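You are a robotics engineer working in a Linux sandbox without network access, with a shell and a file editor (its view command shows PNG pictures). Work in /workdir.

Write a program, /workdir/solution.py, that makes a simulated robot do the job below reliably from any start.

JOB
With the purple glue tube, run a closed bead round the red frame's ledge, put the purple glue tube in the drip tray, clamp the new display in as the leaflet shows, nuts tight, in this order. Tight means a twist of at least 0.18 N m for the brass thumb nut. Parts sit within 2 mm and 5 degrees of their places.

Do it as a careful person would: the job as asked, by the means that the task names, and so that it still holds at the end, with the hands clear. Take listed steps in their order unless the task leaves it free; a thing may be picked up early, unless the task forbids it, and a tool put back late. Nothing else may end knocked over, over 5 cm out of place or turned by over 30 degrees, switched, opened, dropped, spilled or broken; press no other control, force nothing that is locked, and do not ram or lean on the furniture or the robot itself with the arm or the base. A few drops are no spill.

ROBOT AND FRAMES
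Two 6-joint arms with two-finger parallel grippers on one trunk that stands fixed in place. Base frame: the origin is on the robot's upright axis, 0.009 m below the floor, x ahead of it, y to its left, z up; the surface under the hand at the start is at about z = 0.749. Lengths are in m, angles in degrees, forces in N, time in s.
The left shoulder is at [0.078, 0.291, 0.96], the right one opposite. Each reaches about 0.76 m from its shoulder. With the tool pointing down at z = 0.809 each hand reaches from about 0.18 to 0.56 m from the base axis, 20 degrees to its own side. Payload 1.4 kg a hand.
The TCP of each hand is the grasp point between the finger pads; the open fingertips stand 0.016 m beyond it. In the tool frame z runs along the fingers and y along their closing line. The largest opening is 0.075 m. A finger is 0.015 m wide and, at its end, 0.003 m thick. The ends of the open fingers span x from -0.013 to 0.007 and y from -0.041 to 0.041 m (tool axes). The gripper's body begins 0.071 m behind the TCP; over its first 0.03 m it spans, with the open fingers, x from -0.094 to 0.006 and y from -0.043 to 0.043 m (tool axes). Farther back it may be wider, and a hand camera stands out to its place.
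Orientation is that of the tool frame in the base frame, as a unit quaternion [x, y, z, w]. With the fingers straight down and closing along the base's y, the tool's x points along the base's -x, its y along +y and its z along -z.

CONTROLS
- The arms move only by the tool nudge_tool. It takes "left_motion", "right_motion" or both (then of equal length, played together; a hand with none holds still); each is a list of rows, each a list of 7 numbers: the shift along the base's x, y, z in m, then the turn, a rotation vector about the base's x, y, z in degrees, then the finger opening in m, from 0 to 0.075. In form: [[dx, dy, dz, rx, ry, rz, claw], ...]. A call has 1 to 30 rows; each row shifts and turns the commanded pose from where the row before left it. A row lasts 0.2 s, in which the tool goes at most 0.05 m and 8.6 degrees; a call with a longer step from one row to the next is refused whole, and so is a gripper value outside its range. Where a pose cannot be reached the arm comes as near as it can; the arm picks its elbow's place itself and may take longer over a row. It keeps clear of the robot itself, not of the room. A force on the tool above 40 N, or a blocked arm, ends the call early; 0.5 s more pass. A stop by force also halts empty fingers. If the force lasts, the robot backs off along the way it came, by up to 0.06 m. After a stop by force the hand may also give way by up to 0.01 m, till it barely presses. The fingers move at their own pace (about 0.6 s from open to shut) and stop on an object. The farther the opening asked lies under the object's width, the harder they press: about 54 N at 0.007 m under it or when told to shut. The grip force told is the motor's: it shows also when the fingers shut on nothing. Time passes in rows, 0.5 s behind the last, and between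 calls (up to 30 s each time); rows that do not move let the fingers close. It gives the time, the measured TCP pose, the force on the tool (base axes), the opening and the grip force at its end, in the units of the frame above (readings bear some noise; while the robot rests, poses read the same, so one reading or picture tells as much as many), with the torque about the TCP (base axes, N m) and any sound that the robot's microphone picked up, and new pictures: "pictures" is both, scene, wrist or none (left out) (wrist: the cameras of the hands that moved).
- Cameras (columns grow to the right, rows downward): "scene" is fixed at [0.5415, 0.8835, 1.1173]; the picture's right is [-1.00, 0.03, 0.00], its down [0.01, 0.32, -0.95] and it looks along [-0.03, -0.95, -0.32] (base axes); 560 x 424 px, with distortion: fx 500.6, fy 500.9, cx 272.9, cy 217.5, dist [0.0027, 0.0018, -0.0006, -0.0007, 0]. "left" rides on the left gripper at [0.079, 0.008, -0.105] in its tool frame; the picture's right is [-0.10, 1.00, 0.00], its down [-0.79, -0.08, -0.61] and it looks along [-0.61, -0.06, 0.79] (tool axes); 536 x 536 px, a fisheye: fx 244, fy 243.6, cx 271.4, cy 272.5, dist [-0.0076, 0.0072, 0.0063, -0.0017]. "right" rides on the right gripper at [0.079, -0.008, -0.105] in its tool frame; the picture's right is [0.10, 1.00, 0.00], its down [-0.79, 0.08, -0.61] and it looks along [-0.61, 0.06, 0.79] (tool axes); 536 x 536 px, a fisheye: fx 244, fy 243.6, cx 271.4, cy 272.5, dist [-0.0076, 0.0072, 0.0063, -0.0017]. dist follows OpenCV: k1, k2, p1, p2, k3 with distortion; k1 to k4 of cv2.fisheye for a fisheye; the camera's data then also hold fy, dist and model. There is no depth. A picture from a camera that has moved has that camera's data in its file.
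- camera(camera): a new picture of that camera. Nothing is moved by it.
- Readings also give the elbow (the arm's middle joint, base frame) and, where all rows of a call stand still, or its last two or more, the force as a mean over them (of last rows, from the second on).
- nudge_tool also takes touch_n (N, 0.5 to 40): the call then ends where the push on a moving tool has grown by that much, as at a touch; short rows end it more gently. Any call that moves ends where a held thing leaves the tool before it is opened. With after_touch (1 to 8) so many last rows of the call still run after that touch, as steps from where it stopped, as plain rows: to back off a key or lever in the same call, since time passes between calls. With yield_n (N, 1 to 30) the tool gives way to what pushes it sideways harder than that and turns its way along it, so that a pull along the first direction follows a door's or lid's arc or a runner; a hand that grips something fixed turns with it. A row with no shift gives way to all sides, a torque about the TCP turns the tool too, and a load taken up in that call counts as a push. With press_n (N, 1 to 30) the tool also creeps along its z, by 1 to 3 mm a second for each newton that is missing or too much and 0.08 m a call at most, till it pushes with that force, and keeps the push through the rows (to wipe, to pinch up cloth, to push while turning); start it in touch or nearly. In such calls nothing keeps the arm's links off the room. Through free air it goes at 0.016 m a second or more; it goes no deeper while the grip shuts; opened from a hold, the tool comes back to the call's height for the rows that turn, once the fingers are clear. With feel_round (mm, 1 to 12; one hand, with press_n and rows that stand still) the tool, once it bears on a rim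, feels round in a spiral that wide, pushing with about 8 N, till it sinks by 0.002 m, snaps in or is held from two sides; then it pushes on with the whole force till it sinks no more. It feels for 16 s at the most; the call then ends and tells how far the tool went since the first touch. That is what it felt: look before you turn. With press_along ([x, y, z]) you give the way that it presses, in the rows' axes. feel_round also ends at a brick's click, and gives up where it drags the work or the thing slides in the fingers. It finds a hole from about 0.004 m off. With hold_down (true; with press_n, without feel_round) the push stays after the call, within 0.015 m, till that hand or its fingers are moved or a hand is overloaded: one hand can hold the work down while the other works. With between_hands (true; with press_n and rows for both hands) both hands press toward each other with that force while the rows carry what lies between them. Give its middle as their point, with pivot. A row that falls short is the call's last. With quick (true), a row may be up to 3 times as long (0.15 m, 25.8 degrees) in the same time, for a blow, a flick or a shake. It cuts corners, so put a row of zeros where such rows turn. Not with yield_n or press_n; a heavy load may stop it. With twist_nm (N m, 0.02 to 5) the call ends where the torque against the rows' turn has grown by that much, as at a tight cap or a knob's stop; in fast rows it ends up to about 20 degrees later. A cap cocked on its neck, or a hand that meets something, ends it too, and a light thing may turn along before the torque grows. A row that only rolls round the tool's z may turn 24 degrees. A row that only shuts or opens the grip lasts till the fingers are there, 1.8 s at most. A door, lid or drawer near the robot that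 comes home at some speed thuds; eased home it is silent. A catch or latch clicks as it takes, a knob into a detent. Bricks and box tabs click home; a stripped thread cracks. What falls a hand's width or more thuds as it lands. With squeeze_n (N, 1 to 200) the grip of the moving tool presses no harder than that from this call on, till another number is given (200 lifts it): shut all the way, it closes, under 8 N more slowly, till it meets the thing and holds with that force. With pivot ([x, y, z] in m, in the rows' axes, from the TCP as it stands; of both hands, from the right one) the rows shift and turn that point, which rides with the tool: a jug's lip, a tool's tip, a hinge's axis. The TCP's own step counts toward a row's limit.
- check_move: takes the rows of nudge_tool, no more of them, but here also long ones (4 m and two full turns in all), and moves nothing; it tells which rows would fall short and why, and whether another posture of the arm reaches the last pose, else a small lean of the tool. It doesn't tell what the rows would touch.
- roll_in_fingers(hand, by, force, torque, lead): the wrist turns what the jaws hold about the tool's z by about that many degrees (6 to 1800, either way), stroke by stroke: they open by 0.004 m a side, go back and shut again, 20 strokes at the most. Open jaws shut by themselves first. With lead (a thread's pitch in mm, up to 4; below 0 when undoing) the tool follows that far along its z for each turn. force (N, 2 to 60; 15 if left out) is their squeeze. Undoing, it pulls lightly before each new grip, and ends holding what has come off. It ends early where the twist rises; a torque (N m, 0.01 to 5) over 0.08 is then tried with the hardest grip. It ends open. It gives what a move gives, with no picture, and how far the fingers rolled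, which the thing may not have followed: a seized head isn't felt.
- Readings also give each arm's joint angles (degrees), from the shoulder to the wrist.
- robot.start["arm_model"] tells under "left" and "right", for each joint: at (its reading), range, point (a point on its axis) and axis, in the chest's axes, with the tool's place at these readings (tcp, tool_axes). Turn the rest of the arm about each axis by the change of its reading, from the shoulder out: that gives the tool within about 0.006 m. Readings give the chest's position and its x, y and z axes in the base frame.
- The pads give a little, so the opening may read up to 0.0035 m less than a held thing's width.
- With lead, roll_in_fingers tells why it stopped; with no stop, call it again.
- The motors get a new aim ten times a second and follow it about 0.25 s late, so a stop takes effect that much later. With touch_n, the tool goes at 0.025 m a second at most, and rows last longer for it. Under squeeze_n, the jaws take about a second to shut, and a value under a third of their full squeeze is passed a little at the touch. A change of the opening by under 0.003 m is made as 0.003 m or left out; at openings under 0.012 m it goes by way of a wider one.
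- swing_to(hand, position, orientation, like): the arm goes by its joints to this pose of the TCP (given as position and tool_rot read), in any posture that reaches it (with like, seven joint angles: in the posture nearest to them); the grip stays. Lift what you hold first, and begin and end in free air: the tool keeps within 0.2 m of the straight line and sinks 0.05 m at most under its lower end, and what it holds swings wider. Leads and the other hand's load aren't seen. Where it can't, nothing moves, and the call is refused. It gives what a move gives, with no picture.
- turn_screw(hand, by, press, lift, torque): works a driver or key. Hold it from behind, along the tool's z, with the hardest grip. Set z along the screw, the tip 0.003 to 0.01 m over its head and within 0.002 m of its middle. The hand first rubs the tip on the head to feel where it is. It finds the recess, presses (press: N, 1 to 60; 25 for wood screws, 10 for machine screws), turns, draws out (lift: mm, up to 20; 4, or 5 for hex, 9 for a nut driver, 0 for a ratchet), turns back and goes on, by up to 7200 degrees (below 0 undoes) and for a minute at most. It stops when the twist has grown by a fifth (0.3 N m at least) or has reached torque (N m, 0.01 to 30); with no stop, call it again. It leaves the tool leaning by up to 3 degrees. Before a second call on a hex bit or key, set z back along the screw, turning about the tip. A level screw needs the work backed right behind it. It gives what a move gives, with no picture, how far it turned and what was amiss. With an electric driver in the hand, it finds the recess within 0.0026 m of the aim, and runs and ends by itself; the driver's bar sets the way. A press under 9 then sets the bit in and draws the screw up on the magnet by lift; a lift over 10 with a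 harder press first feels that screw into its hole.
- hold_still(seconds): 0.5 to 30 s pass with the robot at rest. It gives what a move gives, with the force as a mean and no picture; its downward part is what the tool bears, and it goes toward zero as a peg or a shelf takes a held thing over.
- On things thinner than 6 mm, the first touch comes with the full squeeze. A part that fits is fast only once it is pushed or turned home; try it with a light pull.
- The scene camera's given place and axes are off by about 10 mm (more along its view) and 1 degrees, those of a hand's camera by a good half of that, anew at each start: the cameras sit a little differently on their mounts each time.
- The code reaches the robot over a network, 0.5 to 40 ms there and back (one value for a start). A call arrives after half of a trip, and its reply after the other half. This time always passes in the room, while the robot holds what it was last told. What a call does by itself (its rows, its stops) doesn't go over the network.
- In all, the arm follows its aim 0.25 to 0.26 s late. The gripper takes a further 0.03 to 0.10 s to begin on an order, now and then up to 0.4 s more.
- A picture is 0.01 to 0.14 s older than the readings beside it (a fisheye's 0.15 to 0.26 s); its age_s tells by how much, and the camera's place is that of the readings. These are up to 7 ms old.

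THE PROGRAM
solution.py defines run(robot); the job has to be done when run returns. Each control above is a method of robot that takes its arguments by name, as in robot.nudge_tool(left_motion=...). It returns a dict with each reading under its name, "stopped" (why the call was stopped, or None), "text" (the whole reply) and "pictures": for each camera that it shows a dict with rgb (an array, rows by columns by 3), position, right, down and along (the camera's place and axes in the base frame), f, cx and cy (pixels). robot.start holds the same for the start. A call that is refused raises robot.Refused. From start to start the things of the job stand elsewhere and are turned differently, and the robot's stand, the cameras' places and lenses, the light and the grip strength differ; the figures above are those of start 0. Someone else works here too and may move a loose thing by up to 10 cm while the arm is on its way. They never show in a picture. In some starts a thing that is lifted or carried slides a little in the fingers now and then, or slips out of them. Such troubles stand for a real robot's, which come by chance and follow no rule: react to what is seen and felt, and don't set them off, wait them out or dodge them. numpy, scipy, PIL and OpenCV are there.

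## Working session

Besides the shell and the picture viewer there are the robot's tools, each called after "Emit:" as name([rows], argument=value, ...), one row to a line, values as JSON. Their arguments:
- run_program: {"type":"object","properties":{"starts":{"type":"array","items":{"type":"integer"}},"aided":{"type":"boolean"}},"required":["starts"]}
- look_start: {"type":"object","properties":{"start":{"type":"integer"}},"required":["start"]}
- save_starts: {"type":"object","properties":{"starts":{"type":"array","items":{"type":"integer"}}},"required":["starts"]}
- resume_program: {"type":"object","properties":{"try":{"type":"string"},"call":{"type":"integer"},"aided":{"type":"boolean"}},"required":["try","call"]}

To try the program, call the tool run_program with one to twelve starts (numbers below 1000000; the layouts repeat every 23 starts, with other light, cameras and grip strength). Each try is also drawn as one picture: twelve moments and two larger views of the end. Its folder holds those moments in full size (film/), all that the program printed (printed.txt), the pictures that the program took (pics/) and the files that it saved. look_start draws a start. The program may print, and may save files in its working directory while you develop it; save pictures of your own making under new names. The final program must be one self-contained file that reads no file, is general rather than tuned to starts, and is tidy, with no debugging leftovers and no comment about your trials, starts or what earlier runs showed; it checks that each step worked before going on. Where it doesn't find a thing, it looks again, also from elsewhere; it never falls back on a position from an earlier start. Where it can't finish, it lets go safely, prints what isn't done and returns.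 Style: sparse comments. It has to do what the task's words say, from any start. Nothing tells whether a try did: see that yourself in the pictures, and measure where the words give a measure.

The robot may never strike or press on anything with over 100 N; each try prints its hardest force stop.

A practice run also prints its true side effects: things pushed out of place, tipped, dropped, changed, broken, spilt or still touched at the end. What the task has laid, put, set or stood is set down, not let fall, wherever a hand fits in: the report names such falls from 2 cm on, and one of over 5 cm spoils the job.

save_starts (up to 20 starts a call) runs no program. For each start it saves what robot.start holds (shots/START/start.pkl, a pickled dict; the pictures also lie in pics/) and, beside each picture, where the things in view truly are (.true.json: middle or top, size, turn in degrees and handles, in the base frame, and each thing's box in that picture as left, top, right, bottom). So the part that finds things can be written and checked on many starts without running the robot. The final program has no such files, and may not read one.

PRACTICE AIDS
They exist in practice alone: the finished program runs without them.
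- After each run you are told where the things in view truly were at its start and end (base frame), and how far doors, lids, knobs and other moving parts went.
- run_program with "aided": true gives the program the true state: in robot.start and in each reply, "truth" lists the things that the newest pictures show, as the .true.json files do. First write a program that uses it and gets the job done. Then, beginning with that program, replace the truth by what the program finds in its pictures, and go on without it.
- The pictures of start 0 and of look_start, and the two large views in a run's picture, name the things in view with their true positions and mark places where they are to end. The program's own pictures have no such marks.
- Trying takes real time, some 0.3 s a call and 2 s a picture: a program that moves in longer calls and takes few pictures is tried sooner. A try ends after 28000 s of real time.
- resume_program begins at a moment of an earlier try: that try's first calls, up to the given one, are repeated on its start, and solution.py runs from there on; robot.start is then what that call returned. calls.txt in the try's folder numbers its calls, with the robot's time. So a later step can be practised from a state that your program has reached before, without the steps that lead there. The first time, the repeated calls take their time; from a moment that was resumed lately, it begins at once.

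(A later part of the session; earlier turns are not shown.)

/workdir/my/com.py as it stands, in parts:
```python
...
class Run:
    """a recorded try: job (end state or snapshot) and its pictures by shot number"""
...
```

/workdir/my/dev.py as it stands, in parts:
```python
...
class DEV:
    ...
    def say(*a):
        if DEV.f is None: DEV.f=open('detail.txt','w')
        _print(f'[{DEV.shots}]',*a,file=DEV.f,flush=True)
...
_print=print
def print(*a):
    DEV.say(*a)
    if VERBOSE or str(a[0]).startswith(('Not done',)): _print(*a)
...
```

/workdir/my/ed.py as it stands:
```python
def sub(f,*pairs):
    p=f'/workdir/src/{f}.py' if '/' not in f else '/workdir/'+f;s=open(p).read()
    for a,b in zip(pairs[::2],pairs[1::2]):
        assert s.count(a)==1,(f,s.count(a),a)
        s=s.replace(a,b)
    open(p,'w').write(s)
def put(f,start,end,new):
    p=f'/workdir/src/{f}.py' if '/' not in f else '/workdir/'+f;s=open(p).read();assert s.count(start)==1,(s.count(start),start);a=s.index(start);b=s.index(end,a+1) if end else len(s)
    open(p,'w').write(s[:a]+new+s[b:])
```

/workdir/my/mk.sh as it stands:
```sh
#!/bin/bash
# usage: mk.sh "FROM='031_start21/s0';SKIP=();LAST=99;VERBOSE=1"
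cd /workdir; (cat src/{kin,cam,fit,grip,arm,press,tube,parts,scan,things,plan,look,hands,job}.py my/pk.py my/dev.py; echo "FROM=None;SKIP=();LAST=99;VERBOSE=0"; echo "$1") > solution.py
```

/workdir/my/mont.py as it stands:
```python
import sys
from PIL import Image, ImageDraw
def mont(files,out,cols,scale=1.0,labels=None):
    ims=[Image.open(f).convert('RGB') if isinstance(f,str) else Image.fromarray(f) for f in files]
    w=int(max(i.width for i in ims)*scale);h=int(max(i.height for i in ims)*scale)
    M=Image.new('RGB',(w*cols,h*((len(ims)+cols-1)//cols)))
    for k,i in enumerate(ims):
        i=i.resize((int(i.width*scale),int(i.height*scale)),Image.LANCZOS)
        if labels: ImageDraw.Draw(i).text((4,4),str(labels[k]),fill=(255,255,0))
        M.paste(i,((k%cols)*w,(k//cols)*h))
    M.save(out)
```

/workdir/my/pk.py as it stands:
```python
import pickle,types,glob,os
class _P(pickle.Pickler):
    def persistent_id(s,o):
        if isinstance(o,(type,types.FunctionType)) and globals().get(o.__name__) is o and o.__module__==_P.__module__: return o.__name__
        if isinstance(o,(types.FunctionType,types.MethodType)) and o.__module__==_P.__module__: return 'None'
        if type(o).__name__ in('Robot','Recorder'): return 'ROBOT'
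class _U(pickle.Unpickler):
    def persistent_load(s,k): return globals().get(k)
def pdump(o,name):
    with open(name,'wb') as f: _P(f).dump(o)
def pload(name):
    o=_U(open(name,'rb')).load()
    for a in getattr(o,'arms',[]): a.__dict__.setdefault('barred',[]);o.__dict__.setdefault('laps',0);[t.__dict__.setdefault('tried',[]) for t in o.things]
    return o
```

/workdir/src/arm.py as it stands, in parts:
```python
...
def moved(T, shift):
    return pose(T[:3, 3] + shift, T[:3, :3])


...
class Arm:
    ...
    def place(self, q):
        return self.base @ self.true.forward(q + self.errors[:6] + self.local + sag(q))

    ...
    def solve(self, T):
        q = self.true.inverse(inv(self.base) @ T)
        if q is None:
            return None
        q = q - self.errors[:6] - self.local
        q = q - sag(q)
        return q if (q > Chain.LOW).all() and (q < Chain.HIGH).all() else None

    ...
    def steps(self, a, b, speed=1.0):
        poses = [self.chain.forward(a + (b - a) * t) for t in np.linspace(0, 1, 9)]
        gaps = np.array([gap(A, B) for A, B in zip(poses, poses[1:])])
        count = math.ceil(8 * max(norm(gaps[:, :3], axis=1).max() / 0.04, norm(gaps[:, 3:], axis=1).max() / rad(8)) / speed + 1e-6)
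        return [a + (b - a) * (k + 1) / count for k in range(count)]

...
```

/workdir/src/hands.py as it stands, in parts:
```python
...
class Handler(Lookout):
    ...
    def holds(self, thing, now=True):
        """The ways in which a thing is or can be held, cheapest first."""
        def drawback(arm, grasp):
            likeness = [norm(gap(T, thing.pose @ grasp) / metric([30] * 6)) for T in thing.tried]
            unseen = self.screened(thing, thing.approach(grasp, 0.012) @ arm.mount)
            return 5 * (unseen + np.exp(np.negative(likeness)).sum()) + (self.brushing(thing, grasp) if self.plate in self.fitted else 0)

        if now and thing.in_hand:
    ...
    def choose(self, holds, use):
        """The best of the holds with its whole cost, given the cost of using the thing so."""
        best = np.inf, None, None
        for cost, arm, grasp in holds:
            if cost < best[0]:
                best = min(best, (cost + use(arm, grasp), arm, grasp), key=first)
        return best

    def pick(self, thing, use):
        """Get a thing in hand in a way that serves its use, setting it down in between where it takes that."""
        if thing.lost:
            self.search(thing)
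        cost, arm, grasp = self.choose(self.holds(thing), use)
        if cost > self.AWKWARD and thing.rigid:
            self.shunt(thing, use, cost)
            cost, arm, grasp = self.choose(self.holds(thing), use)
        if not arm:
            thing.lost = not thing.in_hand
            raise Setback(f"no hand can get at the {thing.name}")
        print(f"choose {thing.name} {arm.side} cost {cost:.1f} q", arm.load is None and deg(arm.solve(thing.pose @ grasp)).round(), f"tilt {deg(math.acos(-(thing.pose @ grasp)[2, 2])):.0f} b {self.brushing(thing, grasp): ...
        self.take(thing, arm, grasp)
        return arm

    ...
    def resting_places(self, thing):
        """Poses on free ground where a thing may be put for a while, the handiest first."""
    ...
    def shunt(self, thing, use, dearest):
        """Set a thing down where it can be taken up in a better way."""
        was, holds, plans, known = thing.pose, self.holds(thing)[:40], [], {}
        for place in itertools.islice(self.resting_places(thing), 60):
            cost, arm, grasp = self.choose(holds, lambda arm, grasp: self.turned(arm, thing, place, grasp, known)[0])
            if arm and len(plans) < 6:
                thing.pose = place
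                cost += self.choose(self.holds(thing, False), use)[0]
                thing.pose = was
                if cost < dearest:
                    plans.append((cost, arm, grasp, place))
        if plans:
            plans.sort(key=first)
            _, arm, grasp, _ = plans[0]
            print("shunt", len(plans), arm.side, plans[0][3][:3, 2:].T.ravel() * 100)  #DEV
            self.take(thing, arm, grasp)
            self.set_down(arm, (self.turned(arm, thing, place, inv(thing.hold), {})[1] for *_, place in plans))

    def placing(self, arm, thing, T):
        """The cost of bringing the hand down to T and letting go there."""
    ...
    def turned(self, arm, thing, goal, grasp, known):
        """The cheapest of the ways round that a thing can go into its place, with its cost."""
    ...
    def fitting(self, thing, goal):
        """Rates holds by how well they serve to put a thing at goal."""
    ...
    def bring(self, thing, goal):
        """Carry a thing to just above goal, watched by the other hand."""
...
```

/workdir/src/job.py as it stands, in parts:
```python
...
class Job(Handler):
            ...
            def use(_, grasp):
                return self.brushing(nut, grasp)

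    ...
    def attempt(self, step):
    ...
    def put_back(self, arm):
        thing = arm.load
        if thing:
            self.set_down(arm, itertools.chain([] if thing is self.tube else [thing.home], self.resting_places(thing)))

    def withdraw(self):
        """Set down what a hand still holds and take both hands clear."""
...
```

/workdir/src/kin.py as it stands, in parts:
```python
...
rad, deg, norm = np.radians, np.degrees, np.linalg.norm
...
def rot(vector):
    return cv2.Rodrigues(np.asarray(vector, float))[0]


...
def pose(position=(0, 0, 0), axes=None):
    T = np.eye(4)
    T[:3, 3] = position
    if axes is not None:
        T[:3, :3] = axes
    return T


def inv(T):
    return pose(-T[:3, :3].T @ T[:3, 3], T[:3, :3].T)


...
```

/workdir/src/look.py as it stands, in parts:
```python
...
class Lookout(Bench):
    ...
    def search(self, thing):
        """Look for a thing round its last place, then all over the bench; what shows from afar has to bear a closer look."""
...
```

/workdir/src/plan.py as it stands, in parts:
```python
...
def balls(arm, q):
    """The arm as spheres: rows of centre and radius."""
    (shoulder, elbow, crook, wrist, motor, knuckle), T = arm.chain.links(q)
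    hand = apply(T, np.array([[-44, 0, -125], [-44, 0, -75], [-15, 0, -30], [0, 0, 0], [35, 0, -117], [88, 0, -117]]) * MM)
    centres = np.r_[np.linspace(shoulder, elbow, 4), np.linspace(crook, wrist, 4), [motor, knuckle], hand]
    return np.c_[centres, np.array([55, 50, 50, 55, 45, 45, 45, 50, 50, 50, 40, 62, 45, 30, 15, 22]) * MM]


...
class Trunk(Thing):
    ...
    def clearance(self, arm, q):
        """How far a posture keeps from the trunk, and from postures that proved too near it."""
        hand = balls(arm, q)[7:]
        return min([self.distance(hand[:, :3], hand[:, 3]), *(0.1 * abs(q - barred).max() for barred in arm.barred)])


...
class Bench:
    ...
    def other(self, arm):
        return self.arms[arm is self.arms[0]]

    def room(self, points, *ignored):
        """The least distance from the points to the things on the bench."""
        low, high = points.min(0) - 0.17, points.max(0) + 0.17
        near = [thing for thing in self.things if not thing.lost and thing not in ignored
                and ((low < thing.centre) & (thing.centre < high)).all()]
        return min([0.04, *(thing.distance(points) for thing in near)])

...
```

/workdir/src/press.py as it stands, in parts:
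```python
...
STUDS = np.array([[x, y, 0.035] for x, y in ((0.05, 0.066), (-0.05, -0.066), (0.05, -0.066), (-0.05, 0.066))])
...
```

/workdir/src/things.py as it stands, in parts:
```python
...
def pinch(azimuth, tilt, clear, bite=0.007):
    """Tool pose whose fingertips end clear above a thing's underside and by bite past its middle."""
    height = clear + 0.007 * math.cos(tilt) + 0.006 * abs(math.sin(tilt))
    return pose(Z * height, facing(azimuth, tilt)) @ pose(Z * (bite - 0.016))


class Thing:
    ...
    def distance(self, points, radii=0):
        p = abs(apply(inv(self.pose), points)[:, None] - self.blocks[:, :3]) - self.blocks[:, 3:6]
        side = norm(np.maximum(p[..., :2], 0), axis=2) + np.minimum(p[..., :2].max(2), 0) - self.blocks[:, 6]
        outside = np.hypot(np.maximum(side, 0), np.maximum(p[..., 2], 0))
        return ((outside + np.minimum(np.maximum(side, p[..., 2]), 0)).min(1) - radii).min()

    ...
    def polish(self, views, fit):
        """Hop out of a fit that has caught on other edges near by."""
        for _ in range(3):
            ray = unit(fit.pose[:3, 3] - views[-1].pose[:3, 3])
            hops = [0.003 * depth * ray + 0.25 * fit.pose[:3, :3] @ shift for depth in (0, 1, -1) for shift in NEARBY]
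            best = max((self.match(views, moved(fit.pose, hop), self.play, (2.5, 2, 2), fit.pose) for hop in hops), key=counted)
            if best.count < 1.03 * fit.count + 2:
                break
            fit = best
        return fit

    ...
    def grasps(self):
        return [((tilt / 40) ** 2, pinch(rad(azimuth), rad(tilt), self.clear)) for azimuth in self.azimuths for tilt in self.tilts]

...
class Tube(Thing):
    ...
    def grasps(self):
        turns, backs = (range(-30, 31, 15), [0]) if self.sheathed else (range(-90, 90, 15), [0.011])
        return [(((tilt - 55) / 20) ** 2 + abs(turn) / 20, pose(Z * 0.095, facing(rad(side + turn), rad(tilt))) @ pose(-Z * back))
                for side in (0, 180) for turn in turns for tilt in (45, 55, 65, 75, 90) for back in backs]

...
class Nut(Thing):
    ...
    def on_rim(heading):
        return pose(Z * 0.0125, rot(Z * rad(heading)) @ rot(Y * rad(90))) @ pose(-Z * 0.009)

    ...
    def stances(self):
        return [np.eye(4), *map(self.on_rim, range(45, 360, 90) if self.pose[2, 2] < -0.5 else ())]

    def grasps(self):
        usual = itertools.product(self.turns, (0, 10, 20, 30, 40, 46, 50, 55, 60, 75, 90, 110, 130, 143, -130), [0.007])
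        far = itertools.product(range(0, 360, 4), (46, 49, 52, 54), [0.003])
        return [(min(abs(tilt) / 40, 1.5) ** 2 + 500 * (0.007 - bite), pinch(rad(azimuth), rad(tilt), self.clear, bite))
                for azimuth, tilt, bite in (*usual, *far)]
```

Emit:
run_program(starts=[1002,1021], aided=true)

```text
start 1002: the program ran to its end; ended at 657 s after 369 calls; force stops 0; side effects: none; picture: runs/077_start1002/film.png
truly, at the start (base frame, m): purple glue tube middle [0.566, -0.026, 0.823], turned 4.0 degrees; red frame middle [0.398, 0.06, 0.749], turned 175.0 degrees; drip top [0.568, 0.156, 0.737], turned -78.0 degrees; new display middle [0.309, 0.308, 0.747], turned 174.0 degrees; rubber press pad middle [0.413, 0.297, 0.75], turned -96.0 degrees; clear press plate middle [0.525, -0.179, 0.764], turned -12.0 degrees; brass thumb nut middle [0.292, -0.316, 0.74], turned -32.0 degrees; brass thumb nut middle [0.266, 0.088, 0.74], turned -88.0 degrees; brass thumb nut middle [0.247, -0.174, 0.74], turned -141.0 degrees; brass thumb nut middle [0.402, -0.088, 0.746], turned -110.0 degrees; clamp rest middle [0.443, -0.163, 0.74], turned -95.0 degrees; display rest middle [0.359, 0.303, 0.74], turned -96.0 degrees; glue stand middle [0.566, -0.026, 0.764], turned -86.0 degrees; teal mister middle [0.385, -0.406, 0.788], turned -95.0 degrees; drip tray middle [0.568, 0.156, 0.742], turned -78.0 degrees; blue swab tube middle [0.486, -0.4, 0.774], turned -95.0 degrees
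truly, at the end (base frame, m): purple glue tube middle [0.566, -0.026, 0.823], turned 4.0 degrees; red frame middle [0.398, 0.06, 0.749], turned 175.0 degrees; drip top [0.568, 0.156, 0.737], turned -78.0 degrees; new display middle [0.309, 0.308, 0.747], turned 174.0 degrees; rubber press pad middle [0.413, 0.297, 0.75], turned -96.0 degrees; clear press plate middle [0.527, -0.178, 0.764], turned -12.0 degrees; brass thumb nut middle [0.292, -0.316, 0.74], turned -32.0 degrees; brass thumb nut middle [0.266, 0.089, 0.74], turned -89.0 degrees; brass thumb nut middle [0.273, -0.021, 0.746], turned 38.0 degrees; brass thumb nut middle [0.406, -0.085, 0.746], turned -111.0 degrees; yellow lens brush middle [0.367, -0.484, 0.786], turned -95.0 degrees; cleaning caddy middle [0.258, -0.474, 0.75], turned -95.0 degrees; teal mister middle [0.385, -0.406, 0.788], turned -95.0 degrees; orange squeegee middle [0.37, -0.56, 0.764], turned -75.0 degrees; display rest middle [0.359, 0.303, 0.74], turned -96.0 degrees; red dust blower middle [0.478, -0.485, 0.792], turned -95.0 degrees
[(True, True, True), (True, True, True), (True, False, True)]
 pics 70 cpu 92

start 1021: the program ran to its end; ended at 439 s after 239 calls; force stops 0; side effects: none; picture: runs/077_start1021/film.png
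truly, at the start (base frame, m): purple glue tube middle [0.552, -0.051, 0.823], turned -33.0 degrees; red frame middle [0.432, -0.032, 0.75], turned 180.0 degrees; drip top [0.603, 0.196, 0.738], turned -96.0 degrees; new display middle [0.364, 0.206, 0.747], turned -178.0 degrees; rubber press pad middle [0.469, 0.209, 0.751], turned -88.0 degrees; clear press plate middle [0.519, -0.345, 0.761], turned -122.0 degrees; brass thumb nut middle [0.282, -0.022, 0.741], turned 50.0 degrees; brass thumb nut middle [0.288, -0.157, 0.741], turned 56.0 degrees; brass thumb nut middle [0.343, -0.096, 0.741], turned -27.0 degrees; brass thumb nut middle [0.544, -0.138, 0.741], turned 45.0 degrees; display rest middle [0.414, 0.207, 0.74], turned -88.0 degrees; clamp rest middle [0.447, -0.267, 0.74], turned -90.0 degrees; glue stand middle [0.552, -0.051, 0.765], turned -123.0 degrees; drip tray middle [0.603, 0.196, 0.743], turned -96.0 degrees
truly, at the end (base frame, m): purple glue tube middle [0.552, -0.051, 0.823], turned -33.0 degrees; red frame middle [0.432, -0.032, 0.75], turned 180.0 degrees; drip top [0.603, 0.196, 0.738], turned -96.0 degrees; new display middle [0.364, 0.206, 0.747], turned -178.0 degrees; rubber press pad middle [0.469, 0.209, 0.751], turned -88.0 degrees; clear press plate middle [0.519, -0.345, 0.761], turned -122.0 degrees; brass thumb nut middle [0.283, -0.023, 0.741], turned 48.0 degrees; brass thumb nut middle [0.286, -0.156, 0.741], turned 56.0 degrees; brass thumb nut middle [0.345, -0.097, 0.741], turned -29.0 degrees; brass thumb nut middle [0.544, -0.138, 0.741], turned 45.0 degrees; cleaning caddy middle [0.341, -0.576, 0.751], turned -90.0 degrees; teal mister middle [0.461, -0.497, 0.788], turned -90.0 degrees; yellow lens brush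 middle [0.451, -0.577, 0.786], turned -90.0 degrees; spares rest middle [0.491, 0.542, 0.74], turned -90.0 degrees; orange squeegee middle [0.461, -0.652, 0.765], turned -70.0 degrees; clamp rest middle [0.447, -0.267, 0.74], turned -90.0 degrees
[(True, True, True), (True, True, True), (True, True, True)]
 pics 54 cpu 51
```

```bash
cd /workdir; for s in 1002 1021; do echo "-- $s"; grep -v "anchor\|WEAK\|votes\|clasped\|frame \|^\[18\] spot" runs/077_start$s/detail.txt | sed 's/ d \[[^]]*\]//; s/ col \[[^]]*\]//' | cut -c1-150 | tail -62; done
```

```text
-- 1002
[34] spot thumb nut 235 0.61 True at [  18.1 -146.    -4.9    3.4   -0.7    3. ] ERR [1.1 0.6 1.1]
[34] choose thumb nut left cost 0.6 q [-50.  56. -19.  31.   2.  -5.] tilt 20 b 0.0 u 0.1 s 0
[36] refit thumb nut 78 0.81 True at [  19.1 -145.9   -4.3   -0.2   -5.9    3. ] ERR [1.5 1.1 1.6]
[37] refit thumb nut 67 0.70 True at [  16.3 -146.5   -3.6   -0.6   -0.5    3.2] ERR [-0.6  0.6  2.4]
[38] refit thumb nut 64 0.67 True at [  18.1 -147.2   -3.4   -0.2   -0.2    3.2] ERR [ 1.2 -0.1  2.6]
[38] gripped thumb nut 0.0250 30.6
[38] bring cost 0.1 [-26.  34.  12.  22.   3.  -7.]
[40] measure2 thumb nut 195 0.70 True at [51.4 67.4 50.6  0.1  0.2 30.3] ERR [ 0.2 -0.3 -0.4]
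[42] measure4 thumb nut 175 0.75 True at [50.8 63.9 43.8 -0.  -0.  29.8] ERR [ 0.2  0.3 -0.2]
[42] == brought True [ -0.1   0.1 100. ]
[42] shunt 6 right [ 70.7 -70.7   0.   24.2  -8.2  75.9]
[44] refit thumb nut 70 1.00 True at [-130.2 -246.4  -12.1   -1.     3.8    3.2] ERR [ 0.2 -0.  -0.1]
[45] refit thumb nut 91 0.79 True at [-126.4 -245.5  -11.8    1.2    0.2    3. ] ERR [3.6 0.6 0.2]
[46] refit thumb nut 84 0.74 True at [-126.2 -244.8  -11.7    0.4    0.1    3. ] ERR [3.8 1.4 0.3]
[46] gripped thumb nut 0.0250 29.9
[46] == tipped True [ 0.7 -0.7 -0. ]
[50] spot thumb nut 231 0.70 True at [-129.6 -172.5    0.1    4.8 -179.4   -4.5] ERR [ 0.8 -0.1 -1.9]
[50] shunt 4 right [-70.7  70.7   0.   29.   -2.2  75.9]
[52] refit thumb nut 71 0.74 True at [-131.  -173.4    0.6    4.9 -173.2   -0.5] ERR [-1.3 -1.3 -1.4]
[53] refit thumb nut 47 0.67 True at [-129.  -171.8    1.3    4.9 -173.1   -0.5] ERR [ 0.6  0.3 -0.7]
[54] refit thumb nut 48 0.69 True at [-129.  -171.4    1.4    4.9 -173.1   -0.5] ERR [ 0.7  0.6 -0.5]
[54] gripped thumb nut 0.0255 30.9
[54] choose thumb nut right cost 20.1 q [ 68.  64. -18.  74. -20. -65.] tilt 33 b 0.0 u 15.1 s 0
[56] refit thumb nut 96 0.92 True at [-113.3  -96.4    3.2   27.2 -103.3  -90.6] ERR [-0.7  0.2  2. ]
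[56]    >> right hand out of reach, approached as far as the arm can: row 17 (row 17: the arm would meet the robot's body; short by 0.003 m and 7.0 de
[56] Setback: a move of the right arm was cut short (out of reach).
[56] choose thumb nut right cost 25.4 q [ 68.  65. -19.  75. -19. -61.] tilt 34 b 0.0 u 15.1 s 0
[58] refit thumb nut 99 0.93 True at [-112.8  -96.1    3.    26.8 -103.7  -90.9] ERR [-0.1  0.5  1.8]
[58]    route right spare -1
[58]    >> right hand out of reach, approached as far as the arm can: row 18 (row 18: the arm would meet the robot's body; short by 0.001 m and 6.0 de
[58] Setback: a move of the right arm was cut short (out of reach).
[58] choose thumb nut right cost 30.2 q [ 68.  66. -20.  76. -19. -61.] tilt 35 b 0.0 u 15.1 s 0
[60] refit thumb nut 99 0.94 True at [-112.4  -96.2    2.4   25.8 -104.3  -91.7] ERR [0.3 0.6 1.2]
[60]    route right spare -6
[60]    >> right hand out of reach, approached as far as the arm can: row 19 (row 19: the arm would meet the robot's body; short by 0.001 m and 7.0 de
[60] Setback: a move of the right arm was cut short (out of reach).
[60] choose thumb nut right cost 34.9 q [ 67.  66. -21.  77. -19. -60.] tilt 35 b 0.0 u 15.1 s 0
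[62] refit thumb nut 86 0.85 True at [-113.   -97.3    2.1   26.3 -102.4  -91.9] ERR [-0.3 -0.6  1. ]
[62]    route right spare -3
[62]    >> right hand out of reach, approached as far as the arm can: row 14 (row 14: the arm would meet the robot's body; short by 0.004 m and 7.0 de
[62] Setback: a move of the right arm was cut short (out of reach).
[62] choose thumb nut right cost 39.1 q [ 67.  65. -19.  75. -18. -62.] tilt 33 b 0.0 u 15.1 s 0
[64] refit thumb nut 100 0.94 True at [-112.4  -96.2    2.4   26.3 -103.7  -91.4] ERR [0.3 0.5 1.3]
[64]    route right spare -5
[64]    >> right hand out of reach, approached as far as the arm can: row 18 (row 18: the arm would meet the robot's body; short by 0.001 m and 4.0 de
[64] Setback: a move of the right arm was cut short (out of reach).
[64] choose thumb nut right cost 44.4 q [ 67.  66. -20.  76. -19. -61.] tilt 34 b 0.0 u 15.1 s 0
[66] refit thumb nut 100 0.94 True at [-112.3  -96.2    2.6   26.2 -103.5  -91.6] ERR [0.4 0.5 1.4]
[66]    route right spare -7
[66]    >> right hand out of reach, approached as far as the arm can: row 19 (row 19: the arm would meet the robot's body; short by 0.002 m and 7.0 de
[66] Setback: a move of the right arm was cut short (out of reach).
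[66] choose thumb nut right cost 49.3 q [ 67.  66. -20.  76. -19. -61.] tilt 34 b 0.0 u 15.1 s 0
[68] refit thumb nut 98 0.93 True at [-112.2  -96.1    2.5   26.5 -103.3  -91.4] ERR [0.4 0.5 1.3]
[68]    route right spare -6
[68]    >> right hand out of reach, approached as far as the arm can: row 19 (row 19: the arm would meet the robot's body; short by 0.002 m and 7.0 de
[68] Setback: a move of the right arm was cut short (out of reach).
[68] choose thumb nut right cost 54.2 q [ 67.  66. -20.  76. -19. -61.] tilt 34 b 0.0 u 15.1 s 0
[70] refit thumb nut 99 0.94 True at [-112.2  -96.1    2.1   26.2 -103.5  -91.6] ERR [0.5 0.6 0.9]
[70]    route right spare -7
[70]    >> right hand out of reach, approached as far as the arm can: row 19 (row 19: the arm would meet the robot's body; short by 0.002 m and 7.0 de
[70] Setback: a move of the right arm was cut short (out of reach).
[70] == brought False [-64.1  76.7  -2.1]
-- 1021
[18] == tipped True [0. 0. 1.]
[22] spot thumb nut 264 0.73 True at [-150.9    9.3  -11.7   -3.6    1.2   -1.8] ERR [-0.8 -0.3  0.3]
[22] choose thumb nut left cost 0.6 q [-53.  37.  21.  19. -14.  35.] tilt 20 b 0.0 u 0.1 s 0
[24] refit thumb nut 77 0.79 True at [-150.6    9.2  -11.2    0.9    4.2   -1.8] ERR [-0.1 -0.9  0.8]
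[25] refit thumb nut 71 0.73 True at [-147.9    8.9  -10.2   -0.9   -0.2   -1.5] ERR [ 2.1 -1.   1.8]
[26] refit thumb nut 76 0.79 True at [-148.5    8.6  -10.1   -0.2   -0.    -1.5] ERR [ 1.5 -1.4  1.9]
[26] gripped thumb nut 0.0246 25.4
[26] bring cost 0.1 [-31.  51. -18.  39.  -1.  -3.]
[28] measure2 thumb nut 168 0.79 True at [48.8 68.1 53.7  0.3 -0.2 60.2] ERR [-1.2  0.   0.7]
[30] measure4 thumb nut 166 0.82 True at [52.4 65.8 43.7 -0.4 -0.5 60.1] ERR [-0.7 -0.2  0.7]
[30] == brought True [ -1.1   0.1 100. ]
[30] == tipped True [0. 0. 1.]
[34] spot thumb nut 299 0.77 True at [-88.6 -63.7 -11.   -0.5  -3.9  -1.8] ERR [-0.1  0.4  1. ]
[34] choose thumb nut left cost 0.6 q [-55.  54. -13.  35.  11. -38.] tilt 20 b 24.2 u 0.1 s 0
[36] refit thumb nut 76 0.78 True at [-88.9 -65.  -10.9  -6.7  -3.4  -1.7] ERR [-0.3 -0.2  1.1]
[37] refit thumb nut 68 0.70 True at [-89.8 -63.9  -9.7  -0.3  -0.9  -1.5] ERR [-0.9  0.2  2.3]
[38] refit thumb nut 69 0.73 True at [-88.1 -64.7 -10.6  -0.1  -0.1  -1.2] ERR [ 0.9 -0.7  1.4]
[38] gripped thumb nut 0.0244 25.5
[38] bring cost 0.1 [-31.  51. -18.  39.  -1.  -3.]
[40] measure2 thumb nut 159 0.74 True at [ 53.8  67.   56.1  -0.2  -0.9 -14.4] ERR [-1.3 -0.   1.1]
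[42] measure4 thumb nut 160 0.78 True at [ 50.6  64.4  44.3  -0.3  -0.8 -14.9] ERR [-0.5 -0.6  0.3]
[42] == brought True [ -1.3   0.7 100. ]
[42] == tipped True [0. 0. 1.]
[46] spot thumb nut 260 0.67 True at [-145.  -125.5  -10.7   -0.4    0.6   -1.8] ERR [-0.9 -0.4  1.3]
[46] choose thumb nut left cost 0.6 q [-62.  57. -19.  34.  -1.  -3.] tilt 20 b 0.0 u 0.1 s 0
[48] refit thumb nut 74 0.77 True at [-144.  -126.9  -10.8   -5.3    2.2   -1.8] ERR [ 0.2 -1.2  1.2]
[49] refit thumb nut 74 0.76 True at [-144.3 -125.   -10.1   -0.6   -0.5   -1.9] ERR [-0.3  0.1  1.9]
[50] refit thumb nut 70 0.74 True at [-144.2 -125.6  -10.6   -0.2   -0.1   -1.9] ERR [-0.3 -0.6  1.4]
[50] gripped thumb nut 0.0250 26.7
[50] bring cost 0.1 [-31.  51. -18.  39.  -1.  -3.]
[52] measure2 thumb nut 174 0.80 True at [52.6 69.6 49.5  0.4 -0.1 30.3] ERR [-0.4 -0.5  0.5]
[54] measure4 thumb nut 157 0.82 True at [53.1 65.7 45.6 -0.3 -0.7 29.9] ERR [-1.  -0.2  0.6]
[54] == brought True [ -1.3   0.2 100. ]
```

```bash
cd /workdir && grep -n "barred" src/*.py | cut -c1-220; cat > my/n6.py <<'E'
import sys,time; sys.path.insert(0,'my')
from com import *
if len(sys.argv)<2:
    job=Run('077_start1002').job;arm=job.arms[1];nut=job.nuts[2]
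    for T in nut.tried[:2]:
        print('clear',[round(1000*job.trunk.distance((b:=balls(arm,arm.solve(moved(T,Z*h)))[7:])[:,:3],b[:,3])) for h in (0,.02,.035,.06)])
    print('barred',[round(1000*job.trunk.distance((b:=balls(arm,q)[7:])[:,:3],b[:,3])) for q in arm.barred],deg(arm.barred[0]).round(),balls(arm,arm.barred[0])[-1]*1000);sys.exit()
rng=np.random.default_rng(int(sys.argv[1]));res=[]
for name in sys.argv[2:]:
    for trial in range(7):
        job=Run(name,'s6').job;job.fruitless=[];nut=job.nuts[trial%4];nut.home=nut.pose;nut.hand=job.arms[0];steps=[]
        while 1:
            p=np.r_[rng.uniform([.23,-.3],[.55,.3]),job.table]
            if job.room(p[None]+Z*.01,nut)>.03: break
        h=rng.uniform(0,360);nut.pose=moved(Nut.on_rim(h) if trial%3 else pose(Z*.014,rot(Y*np.pi)),p)
        def least(arm,T): return min(job.trunk.clearance(arm,q) for d in (0,.035) if (q:=arm.solve(moved(T,Z*d))) is not None)
        def take(thing,arm,grasp):
            steps.append('%s%.0f'%(arm.side[0],min(99,1000*least(arm,thing.pose@grasp))));thing.hold,thing.hand,arm.load=inv(grasp),arm,thing
        def set_down(arm,places):
            t=arm.load;t.pose=next(places);arm.load=None;steps.append(('up' if t.pose[2,2]>.5 else 'rim')+'%.0f'%min(99,1000*least(arm,t.pose@inv(t.hold))))
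        job.take,job.set_down=take,set_down;t0=time.time();use=job.fitting(nut,job.press.pose@pose(STUDS[trial%4]+Z*.0025))
        with contextlib.redirect_stdout(None):
            try: a=job.pick(nut,use);out='cost %.0f'%use(a,inv(nut.hold))
            except Setback as e: out='FAIL'
        print(name[4:],p[:2],'rim %3.0f'%h if trial%3 else 'flipped',steps,out,'%.0fs'%(time.time()-t0),flush=True)
E
python my/n6.py; (timeout 550 python my/n6.py 1 073_start1000 073_start1021 > /tmp/a1 & timeout 550 python my/n6.py 2 073_start1040 073_start1002 > /tmp/a2; wait); cat /tmp/a1 /tmp/a2
```

```text
src/arm.py:132:        self.sightings, self.barred = [], []
src/arm.py:223:                self.barred.append(self.q)
src/plan.py:40:        return min([self.distance(hand[:, :3], hand[:, 3]), *(0.1 * abs(q - barred).max() for barred in arm.barred)])
clear [7, 7, 7, 8]
clear [8, 8, 8, 9]
barred [14, 14, 15, 13, 15, 15, 15, 15] [ 67.  56. -15.  73. -19. -49.] [297.58 -20.87 945.48  22.  ]
start1000 [0.28 0.27] flipped ['l80', 'rim25', 'r99'] cost 15 7s
start1000 [0.24 0.15] rim 194 [] FAIL 0s
start1000 [ 0.33 -0.03] rim  48 ['l99'] cost 15 4s
start1000 [ 0.36 -0.18] flipped ['l99', 'rim25', 'r99'] cost 15 8s
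start1000 [ 0.47 -0.13] rim 175 [] FAIL 0s
start1000 [0.54 0.28] rim 261 [] FAIL 2s
start1000 [ 0.4  -0.13] flipped ['l58', 'rim25', 'r99'] cost 15 8s
start1021 [0.27 0.07] flipped ['l90', 'rim34', 'l99'] cost 15 7s
start1021 [0.43 0.25] rim  14 [] FAIL 1s
start1021 [0.25 0.08] rim 307 ['r43', 'up74', 'r50'] cost 0 10s
start1021 [0.39 0.15] flipped ['l99', 'rim34', 'l99'] cost 15 8s
start1021 [ 0.48 -0.19] rim 289 ['r99', 'up71', 'l68'] cost 0 9s
start1021 [ 0.29 -0.25] rim 308 ['r99', 'up70', 'r50'] cost 0 9s
start1021 [0.51 0.23] flipped ['l99', 'rim99', 'l44'] cost 15 7s
start1040 [ 0.31 -0.12] flipped ['l82', 'rim60', 'l99'] cost 15 6s
start1040 [0.26 0.06] rim 262 ['l13', 'up99', 'l99'] cost 0 9s
start1040 [ 0.29 -0.27] rim  99 ['r44', 'up99', 'l64'] cost 0 9s
start1040 [ 0.28 -0.04] flipped ['r81', 'rim99', 'r45'] cost 15 6s
start1040 [0.37 0.08] rim 348 [] FAIL 2s
start1040 [ 0.45 -0.07] rim  67 ['l99'] cost 15 3s
start1040 [0.34 0.01] flipped ['r99', 'rim99', 'r45'] cost 15 6s
start1002 [ 0.48 -0.11] flipped ['r99', 'rim86', 'r14'] cost 15 3s
start1002 [ 0.26 -0.24] rim  73 ['r58', 'up60', 'l59'] cost 0 7s
start1002 [0.5  0.09] rim 146 [] FAIL 1s
start1002 [ 0.51 -0.04] flipped ['r99', 'rim86', 'r14'] cost 15 3s
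start1002 [ 0.3  -0.24] rim  14 ['r96', 'up62', 'l59'] cost 0 7s
start1002 [0.35 0.28] rim 213 [] FAIL 1s
start1002 [ 0.29 -0.2 ] flipped ['r50', 'rim86', 'r14'] cost 15 3s
```

```bash
cd /workdir && grep -n "def facing" -A5 src/*.py && python - <<'E'
import sys; sys.path.insert(0,'my')
from ed import *
sub('things','''if self.pose[2, 2] < -0.5 else ())]''','''if self.pose[2, 2] < 0.5 else ())]''')
sub('hands','''        if cost > self.AWKWARD and thing.rigid:
            self.shunt(thing, use, cost)
            cost, arm, grasp = self.choose(self.holds(thing), use)
''','''        for _ in range(3):
            if cost <= self.AWKWARD or not thing.rigid or not self.shunt(thing, use, cost):
                break
            cost, arm, grasp = self.choose(self.holds(thing), use)
''','''        """Set a thing down where it can be taken up in a better way."""''','''        """Set a thing down where it can be taken up in a better way; tells whether there is such a place."""''',
'''for *_, place in plans))
''','''for *_, place in plans))
        return bool(plans)
''')
E
(timeout 560 python my/n6.py 1 073_start1000 073_start1021 > /tmp/a1 & timeout 560 python my/n6.py 2 073_start1040 073_start1002 > /tmp/a2; wait); cat /tmp/a1 /tmp/a2
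```

```text
src/arm.py:13:def facing(azimuth, tilt=0.0, lean=0.0):
src/arm.py-14-    """Tool axes: fingers down, tipped outward by tilt and sideways by lean, seen along azimuth."""
src/arm.py-15-    return rot(Z * azimuth) @ rot(X * lean) @ rot(-Y * tilt) @ DOWN
src/arm.py-16-
src/arm.py-17-
src/arm.py-18-def moved(T, shift):
start1000 [0.28 0.27] flipped ['l80', 'rim25', 'r99', 'up57', 'l46'] cost 0 20s
start1000 [0.24 0.15] rim 194 [] FAIL 0s
start1000 [ 0.33 -0.03] rim  48 ['l99', 'rim52', 'l29', 'up65', 'l46'] cost 0 21s
start1000 [ 0.36 -0.18] flipped ['l99', 'rim25', 'r99', 'up57', 'l46'] cost 0 22s
start1000 [ 0.47 -0.13] rim 175 [] FAIL 0s
start1000 [0.54 0.28] rim 261 ['l99', 'rim68', 'l6', 'up73', 'l46'] cost 0 19s
start1000 [ 0.4  -0.13] flipped ['l58', 'rim25', 'r99', 'up57', 'l46'] cost 0 21s
start1021 [0.27 0.07] flipped ['l90', 'rim34', 'l99', 'up70', 'l45'] cost 0 23s
start1021 [0.43 0.25] rim  14 ['l99', 'rim60', 'l30', 'up67', 'r79'] cost 0 20s
start1021 [0.25 0.08] rim 307 ['l58', 'rim40', 'l14', 'up70', 'r79'] cost 0 21s
start1021 [0.39 0.15] flipped ['l99', 'rim34', 'l99', 'up82', 'l59'] cost 0 24s
start1021 [ 0.48 -0.19] rim 289 ['r99', 'up71', 'l68'] cost 0 15s
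start1021 [ 0.29 -0.25] rim 308 ['r99', 'up70', 'r50'] cost 0 15s
start1021 [0.51 0.23] flipped ['l99', 'rim99', 'l16', 'up70', 'r79'] cost 0 20s
start1040 [ 0.31 -0.12] flipped ['l82', 'rim60', 'l99', 'up99', 'l78'] cost 0 21s
start1040 [0.26 0.06] rim 262 ['l13', 'up99', 'l99'] cost 0 15s
start1040 [ 0.29 -0.27] rim  99 ['r44', 'up99', 'l64'] cost 0 14s
start1040 [ 0.28 -0.04] flipped ['r81', 'rim99', 'r42', 'up89', 'l99'] cost 0 20s
start1040 [0.37 0.08] rim 348 ['l92', 'rim99', 'l62', 'up99', 'l78'] cost 0 18s
start1040 [ 0.45 -0.07] rim  67 ['l99', 'rim99', 'l63', 'up99', 'l99'] cost 0 20s
start1040 [0.34 0.01] flipped ['r99', 'rim99', 'r42', 'up99', 'l64'] cost 0 19s
start1002 [ 0.48 -0.11] flipped ['r99', 'rim86', 'r4', 'up57', 'l59'] cost 0 12s
start1002 [ 0.26 -0.24] rim  73 ['r58', 'up60', 'l59'] cost 0 10s
start1002 [0.5  0.09] rim 146 [] FAIL 1s
start1002 [ 0.51 -0.04] flipped ['r99', 'rim86', 'r3', 'up56', 'l59'] cost 0 12s
start1002 [ 0.3  -0.24] rim  14 ['r96', 'up62', 'l59'] cost 0 10s
start1002 [0.35 0.28] rim 213 [] FAIL 1s
start1002 [ 0.29 -0.2 ] flipped ['r50', 'rim86', 'r36', 'rim53', 'r82', 'up62', 'l59'] cost 0 23s
```

```bash
cd /workdir && python - <<'E'
import sys; sys.path.insert(0,'my')
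from ed import *
sub('things','''130, 143, -130), [0.007])''','''130, 143, -130, -110, -90), [0.007])''')
sub('hands','''            return 5 * (unseen + np.exp(np.negative(likeness)).sum()) + (self.brushing(thing, grasp) if self.plate in self.fitted else 0)
''','''            cramped = thing in self.nuts and self.trunk.clearance(arm, arm.solve(thing.pose @ grasp)) < 0.018
            brushing = self.brushing(thing, grasp) if self.plate in self.fitted else 0
            return 5 * (unseen + 2 * cramped + np.exp(np.negative(likeness)).sum()) + brushing
''','''        for place in itertools.islice(self.resting_places(thing), 60):
            cost, arm, grasp = self.choose(holds, lambda arm, grasp: self.turned(arm, thing, place, grasp, known)[0])
            if arm and len(plans) < 6:
''','''        for place in itertools.islice(self.resting_places(thing), 60):
            if len(plans) >= 10:
                break
            cost, arm, grasp = self.choose(holds, lambda arm, grasp: self.turned(arm, thing, place, grasp, known)[0])
            if arm:
''')
E
grep -n "def solve" -A14 src/arm.py; (timeout 560 python my/n6.py 1 073_start1000 073_start1021 > /tmp/a1 & timeout 560 python my/n6.py 2 073_start1040 073_start1002 > /tmp/a2; wait); cat /tmp/a1 /tmp/a2
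```

```text
165:    def solve(self, T):
166-        q = self.true.inverse(inv(self.base) @ T)
167-        if q is None:
168-            return None
169-        q = q - self.errors[:6] - self.local
170-        q = q - sag(q)
171-        return q if (q > Chain.LOW).all() and (q < Chain.HIGH).all() else None
172-
173-    def reach(self, T):
174-        q = self.solve(T)
175-        if q is None:
176-            raise Setback(f"the {self.side} arm does not reach there")
177-        return q
178-
179-    def bearing(self, point):
start1000 [0.28 0.27] flipped ['l80', 'rim25', 'r99', 'up57', 'l46'] cost 0 29s
start1000 [0.24 0.15] rim 194 ['l46', 'rim66', 'l5', 'up99', 'l75'] cost 0 28s
start1000 [ 0.33 -0.03] rim  48 ['l99', 'rim53', 'l25', 'up97', 'l75'] cost 0 33s
start1000 [ 0.36 -0.18] flipped ['l99', 'rim25', 'r99', 'up57', 'l46'] cost 0 31s
start1000 [ 0.47 -0.13] rim 175 ['r99', 'rim61', 'r99', 'up57', 'l46'] cost 0 29s
start1000 [0.54 0.28] rim 261 ['l99', 'rim68', 'l24', 'up97', 'l75'] cost 0 28s
start1000 [ 0.4  -0.13] flipped ['l58', 'rim25', 'r99', 'up57', 'l46'] cost 0 30s
start1021 [0.27 0.07] flipped ['l90', 'rim34', 'l99', 'up70', 'l45'] cost 0 33s
start1021 [0.43 0.25] rim  14 ['l99', 'rim54', 'l99', 'up69', 'r79'] cost 0 32s
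start1021 [0.25 0.08] rim 307 ['l53', 'rim54', 'l99', 'up69', 'r79'] cost 0 34s
start1021 [0.39 0.15] flipped ['l99', 'rim34', 'l99', 'up82', 'l59'] cost 0 34s
start1021 [ 0.48 -0.19] rim 289 ['r99', 'up71', 'l68'] cost 0 22s
start1021 [ 0.29 -0.25] rim 308 ['r99', 'up70', 'r50'] cost 0 22s
start1021 [0.51 0.23] flipped ['l99', 'rim99', 'l31', 'up66', 'r79'] cost 0 31s
start1040 [ 0.31 -0.12] flipped ['l82', 'rim59', 'l99', 'up47', 'l99'] cost 0 30s
start1040 [0.26 0.06] rim 262 ['l13', 'up99', 'l99'] cost 0 23s
start1040 [ 0.29 -0.27] rim  99 ['r44', 'up99', 'l64'] cost 0 22s
start1040 [ 0.28 -0.04] flipped ['l54', 'rim59', 'l99', 'up99', 'l99'] cost 0 31s
start1040 [0.37 0.08] rim 348 ['l92', 'rim99', 'l63', 'up47', 'l99'] cost 0 27s
start1040 [ 0.45 -0.07] rim  67 ['l99', 'rim99', 'l62', 'up99', 'l99'] cost 0 28s
start1040 [0.34 0.01] flipped ['l99', 'rim59', 'l99', 'up47', 'l99'] cost 0 30s
start1002 [ 0.48 -0.11] flipped ['r99', 'rim86', 'l60', 'rim44', 'l86', 'up39', 'l47'] cost 0 30s
start1002 [ 0.26 -0.24] rim  73 ['r58', 'up60', 'l59'] cost 0 16s
start1002 [0.5  0.09] rim 146 ['l99', 'rim44', 'l86', 'up42', 'l39'] cost 0 25s
start1002 [ 0.51 -0.04] flipped ['r99', 'rim86', 'l60', 'rim44', 'l86', 'up42', 'l39'] cost 0 29s
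start1002 [ 0.3  -0.24] rim  14 ['r96', 'up62', 'l59'] cost 0 15s
start1002 [0.35 0.28] rim 213 ['l90', 'rim44', 'l86', 'up42', 'l39'] cost 0 23s
start1002 [ 0.29 -0.2 ] flipped ['r50', 'rim86', 'r55', 'rim38', 'r86', 'up62', 'l59'] cost 0 31s
```

```bash
cd /workdir && cat > my/e22.py <<'E'
def EXP(job):
    job.attempt(job.take_stock)
    top=job.press.pose@pose(STUDS[0]+Z*.0025);out=[]
    for k,nut in enumerate(job.nuts[:3]):
        nut.stances=lambda:[*map(Nut.on_rim,range(10+25*k,360,60))]
        nut.grasps=lambda:[(0,pinch(rad(a),rad(t),nut.clear)) for a in nut.turns for t in (46,50,55,60)] if nut.pose[2,2]>.5 else Nut.grasps(nut)
        ok=job.attempt(lambda:(nut.lost and job.search(nut),job.shunt(nut,lambda a,g:0,np.inf)))
        del nut.stances,nut.grasps
        if k:
            nut.stances=lambda:[Nut.on_rim(180*k)]
            job.attempt(lambda:(job.search(nut),job.shunt(nut,lambda a,g:0,np.inf)));del nut.stances
        DEV.say('== tipped',ok,nut.pose[:3,2]);nut.lost=True
        ok2=job.attempt(lambda:job.bring(nut,top));DEV.say('== brought',ok2,nut.pose[:3,2]*100,[t.get('tilt') for t in job.other(nut.hand).truth if 'nut' in t['name']])
        ok3=job.attempt(lambda:job.put_back(nut.hand));out.append((ok,ok2,ok3))
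    job.withdraw();_print(out)
E
my/mk.sh "$(cat my/e22.py)"
```

```text
(no output)
```

Emit:
run_program(starts=[1002,1021], aided=true)

```text
start 1002: the program ran to its end; ended at 2171 s after 1168 calls; force stops 0; side effects: none; picture: runs/078_start1002/film.png
truly, at the start (base frame, m): purple glue tube middle [0.566, -0.026, 0.823], turned 4.0 degrees; red frame middle [0.398, 0.06, 0.749], turned 175.0 degrees; drip top [0.568, 0.156, 0.737], turned -78.0 degrees; new display middle [0.309, 0.308, 0.747], turned 174.0 degrees; rubber press pad middle [0.413, 0.297, 0.75], turned -96.0 degrees; clear press plate middle [0.525, -0.179, 0.764], turned -12.0 degrees; brass thumb nut middle [0.292, -0.316, 0.74], turned -32.0 degrees; brass thumb nut middle [0.266, 0.088, 0.74], turned -88.0 degrees; brass thumb nut middle [0.247, -0.174, 0.74], turned -141.0 degrees; brass thumb nut middle [0.402, -0.088, 0.746], turned -110.0 degrees; clamp rest middle [0.443, -0.163, 0.74], turned -95.0 degrees; display rest middle [0.359, 0.303, 0.74], turned -96.0 degrees; glue stand middle [0.566, -0.026, 0.764], turned -86.0 degrees; teal mister middle [0.385, -0.406, 0.788], turned -95.0 degrees; drip tray middle [0.568, 0.156, 0.742], turned -78.0 degrees; blue swab tube middle [0.486, -0.4, 0.774], turned -95.0 degrees
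truly, at the end (base frame, m): purple glue tube middle [0.566, -0.026, 0.823], turned 4.0 degrees; red frame middle [0.398, 0.06, 0.749], turned 175.0 degrees; drip top [0.568, 0.156, 0.737], turned -78.0 degrees; new display middle [0.309, 0.308, 0.747], turned 174.0 degrees; rubber press pad middle [0.413, 0.297, 0.75], turned -96.0 degrees; clear press plate middle [0.532, -0.175, 0.764], turned -13.0 degrees; brass thumb nut middle [0.292, -0.316, 0.74], turned -32.0 degrees; brass thumb nut middle [0.276, 0.027, 0.74], turned 135.0 degrees; brass thumb nut middle [0.282, 0.169, 0.74], turned 13.0 degrees; brass thumb nut middle [0.412, -0.078, 0.746], turned -38.0 degrees; yellow lens brush middle [0.367, -0.484, 0.786], turned -95.0 degrees; cleaning caddy middle [0.258, -0.474, 0.75], turned -95.0 degrees; teal mister middle [0.385, -0.406, 0.788], turned -95.0 degrees; orange squeegee middle [0.37, -0.56, 0.764], turned -75.0 degrees; display rest middle [0.359, 0.303, 0.74], turned -96.0 degrees; red dust blower middle [0.478, -0.485, 0.792], turned -95.0 degrees
[(True, True, True), (True, True, True), (True, True, True)]
 pics 186 cpu 387

start 1021: the program ran to its end; ended at 1152 s after 597 calls; force stops 0; side effects: none; picture: runs/078_start1021/film.png
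truly, at the start (base frame, m): purple glue tube middle [0.552, -0.051, 0.823], turned -33.0 degrees; red frame middle [0.432, -0.032, 0.75], turned 180.0 degrees; drip top [0.603, 0.196, 0.738], turned -96.0 degrees; new display middle [0.364, 0.206, 0.747], turned -178.0 degrees; rubber press pad middle [0.469, 0.209, 0.751], turned -88.0 degrees; clear press plate middle [0.519, -0.345, 0.761], turned -122.0 degrees; brass thumb nut middle [0.282, -0.022, 0.741], turned 50.0 degrees; brass thumb nut middle [0.288, -0.157, 0.741], turned 56.0 degrees; brass thumb nut middle [0.343, -0.096, 0.741], turned -27.0 degrees; brass thumb nut middle [0.544, -0.138, 0.741], turned 45.0 degrees; display rest middle [0.414, 0.207, 0.74], turned -88.0 degrees; clamp rest middle [0.447, -0.267, 0.74], turned -90.0 degrees; glue stand middle [0.552, -0.051, 0.765], turned -123.0 degrees; drip tray middle [0.603, 0.196, 0.743], turned -96.0 degrees
truly, at the end (base frame, m): purple glue tube middle [0.552, -0.051, 0.823], turned -33.0 degrees; red frame middle [0.432, -0.032, 0.75], turned 180.0 degrees; drip top [0.603, 0.196, 0.738], turned -96.0 degrees; new display middle [0.364, 0.205, 0.747], turned -178.0 degrees; rubber press pad middle [0.469, 0.209, 0.751], turned -88.0 degrees; clear press plate middle [0.518, -0.346, 0.761], turned -122.0 degrees; brass thumb nut middle [0.279, -0.017, 0.741], turned 45.0 degrees; brass thumb nut middle [0.288, -0.157, 0.741], turned 56.0 degrees; brass thumb nut middle [0.345, -0.094, 0.741], turned -23.0 degrees; brass thumb nut middle [0.336, -0.025, 0.741], turned 11.0 degrees; cleaning caddy middle [0.341, -0.576, 0.751], turned -90.0 degrees; teal mister middle [0.461, -0.497, 0.788], turned -90.0 degrees; yellow lens brush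 middle [0.451, -0.577, 0.786], turned -90.0 degrees; spares rest middle [0.491, 0.542, 0.74], turned -90.0 degrees; clamp rest middle [0.446, -0.267, 0.74], turned -90.0 degrees; orange squeegee middle [0.461, -0.652, 0.765], turned -70.0 degrees
[(True, True, True), (True, True, True), (True, True, True)]
 pics 103 cpu 243
```

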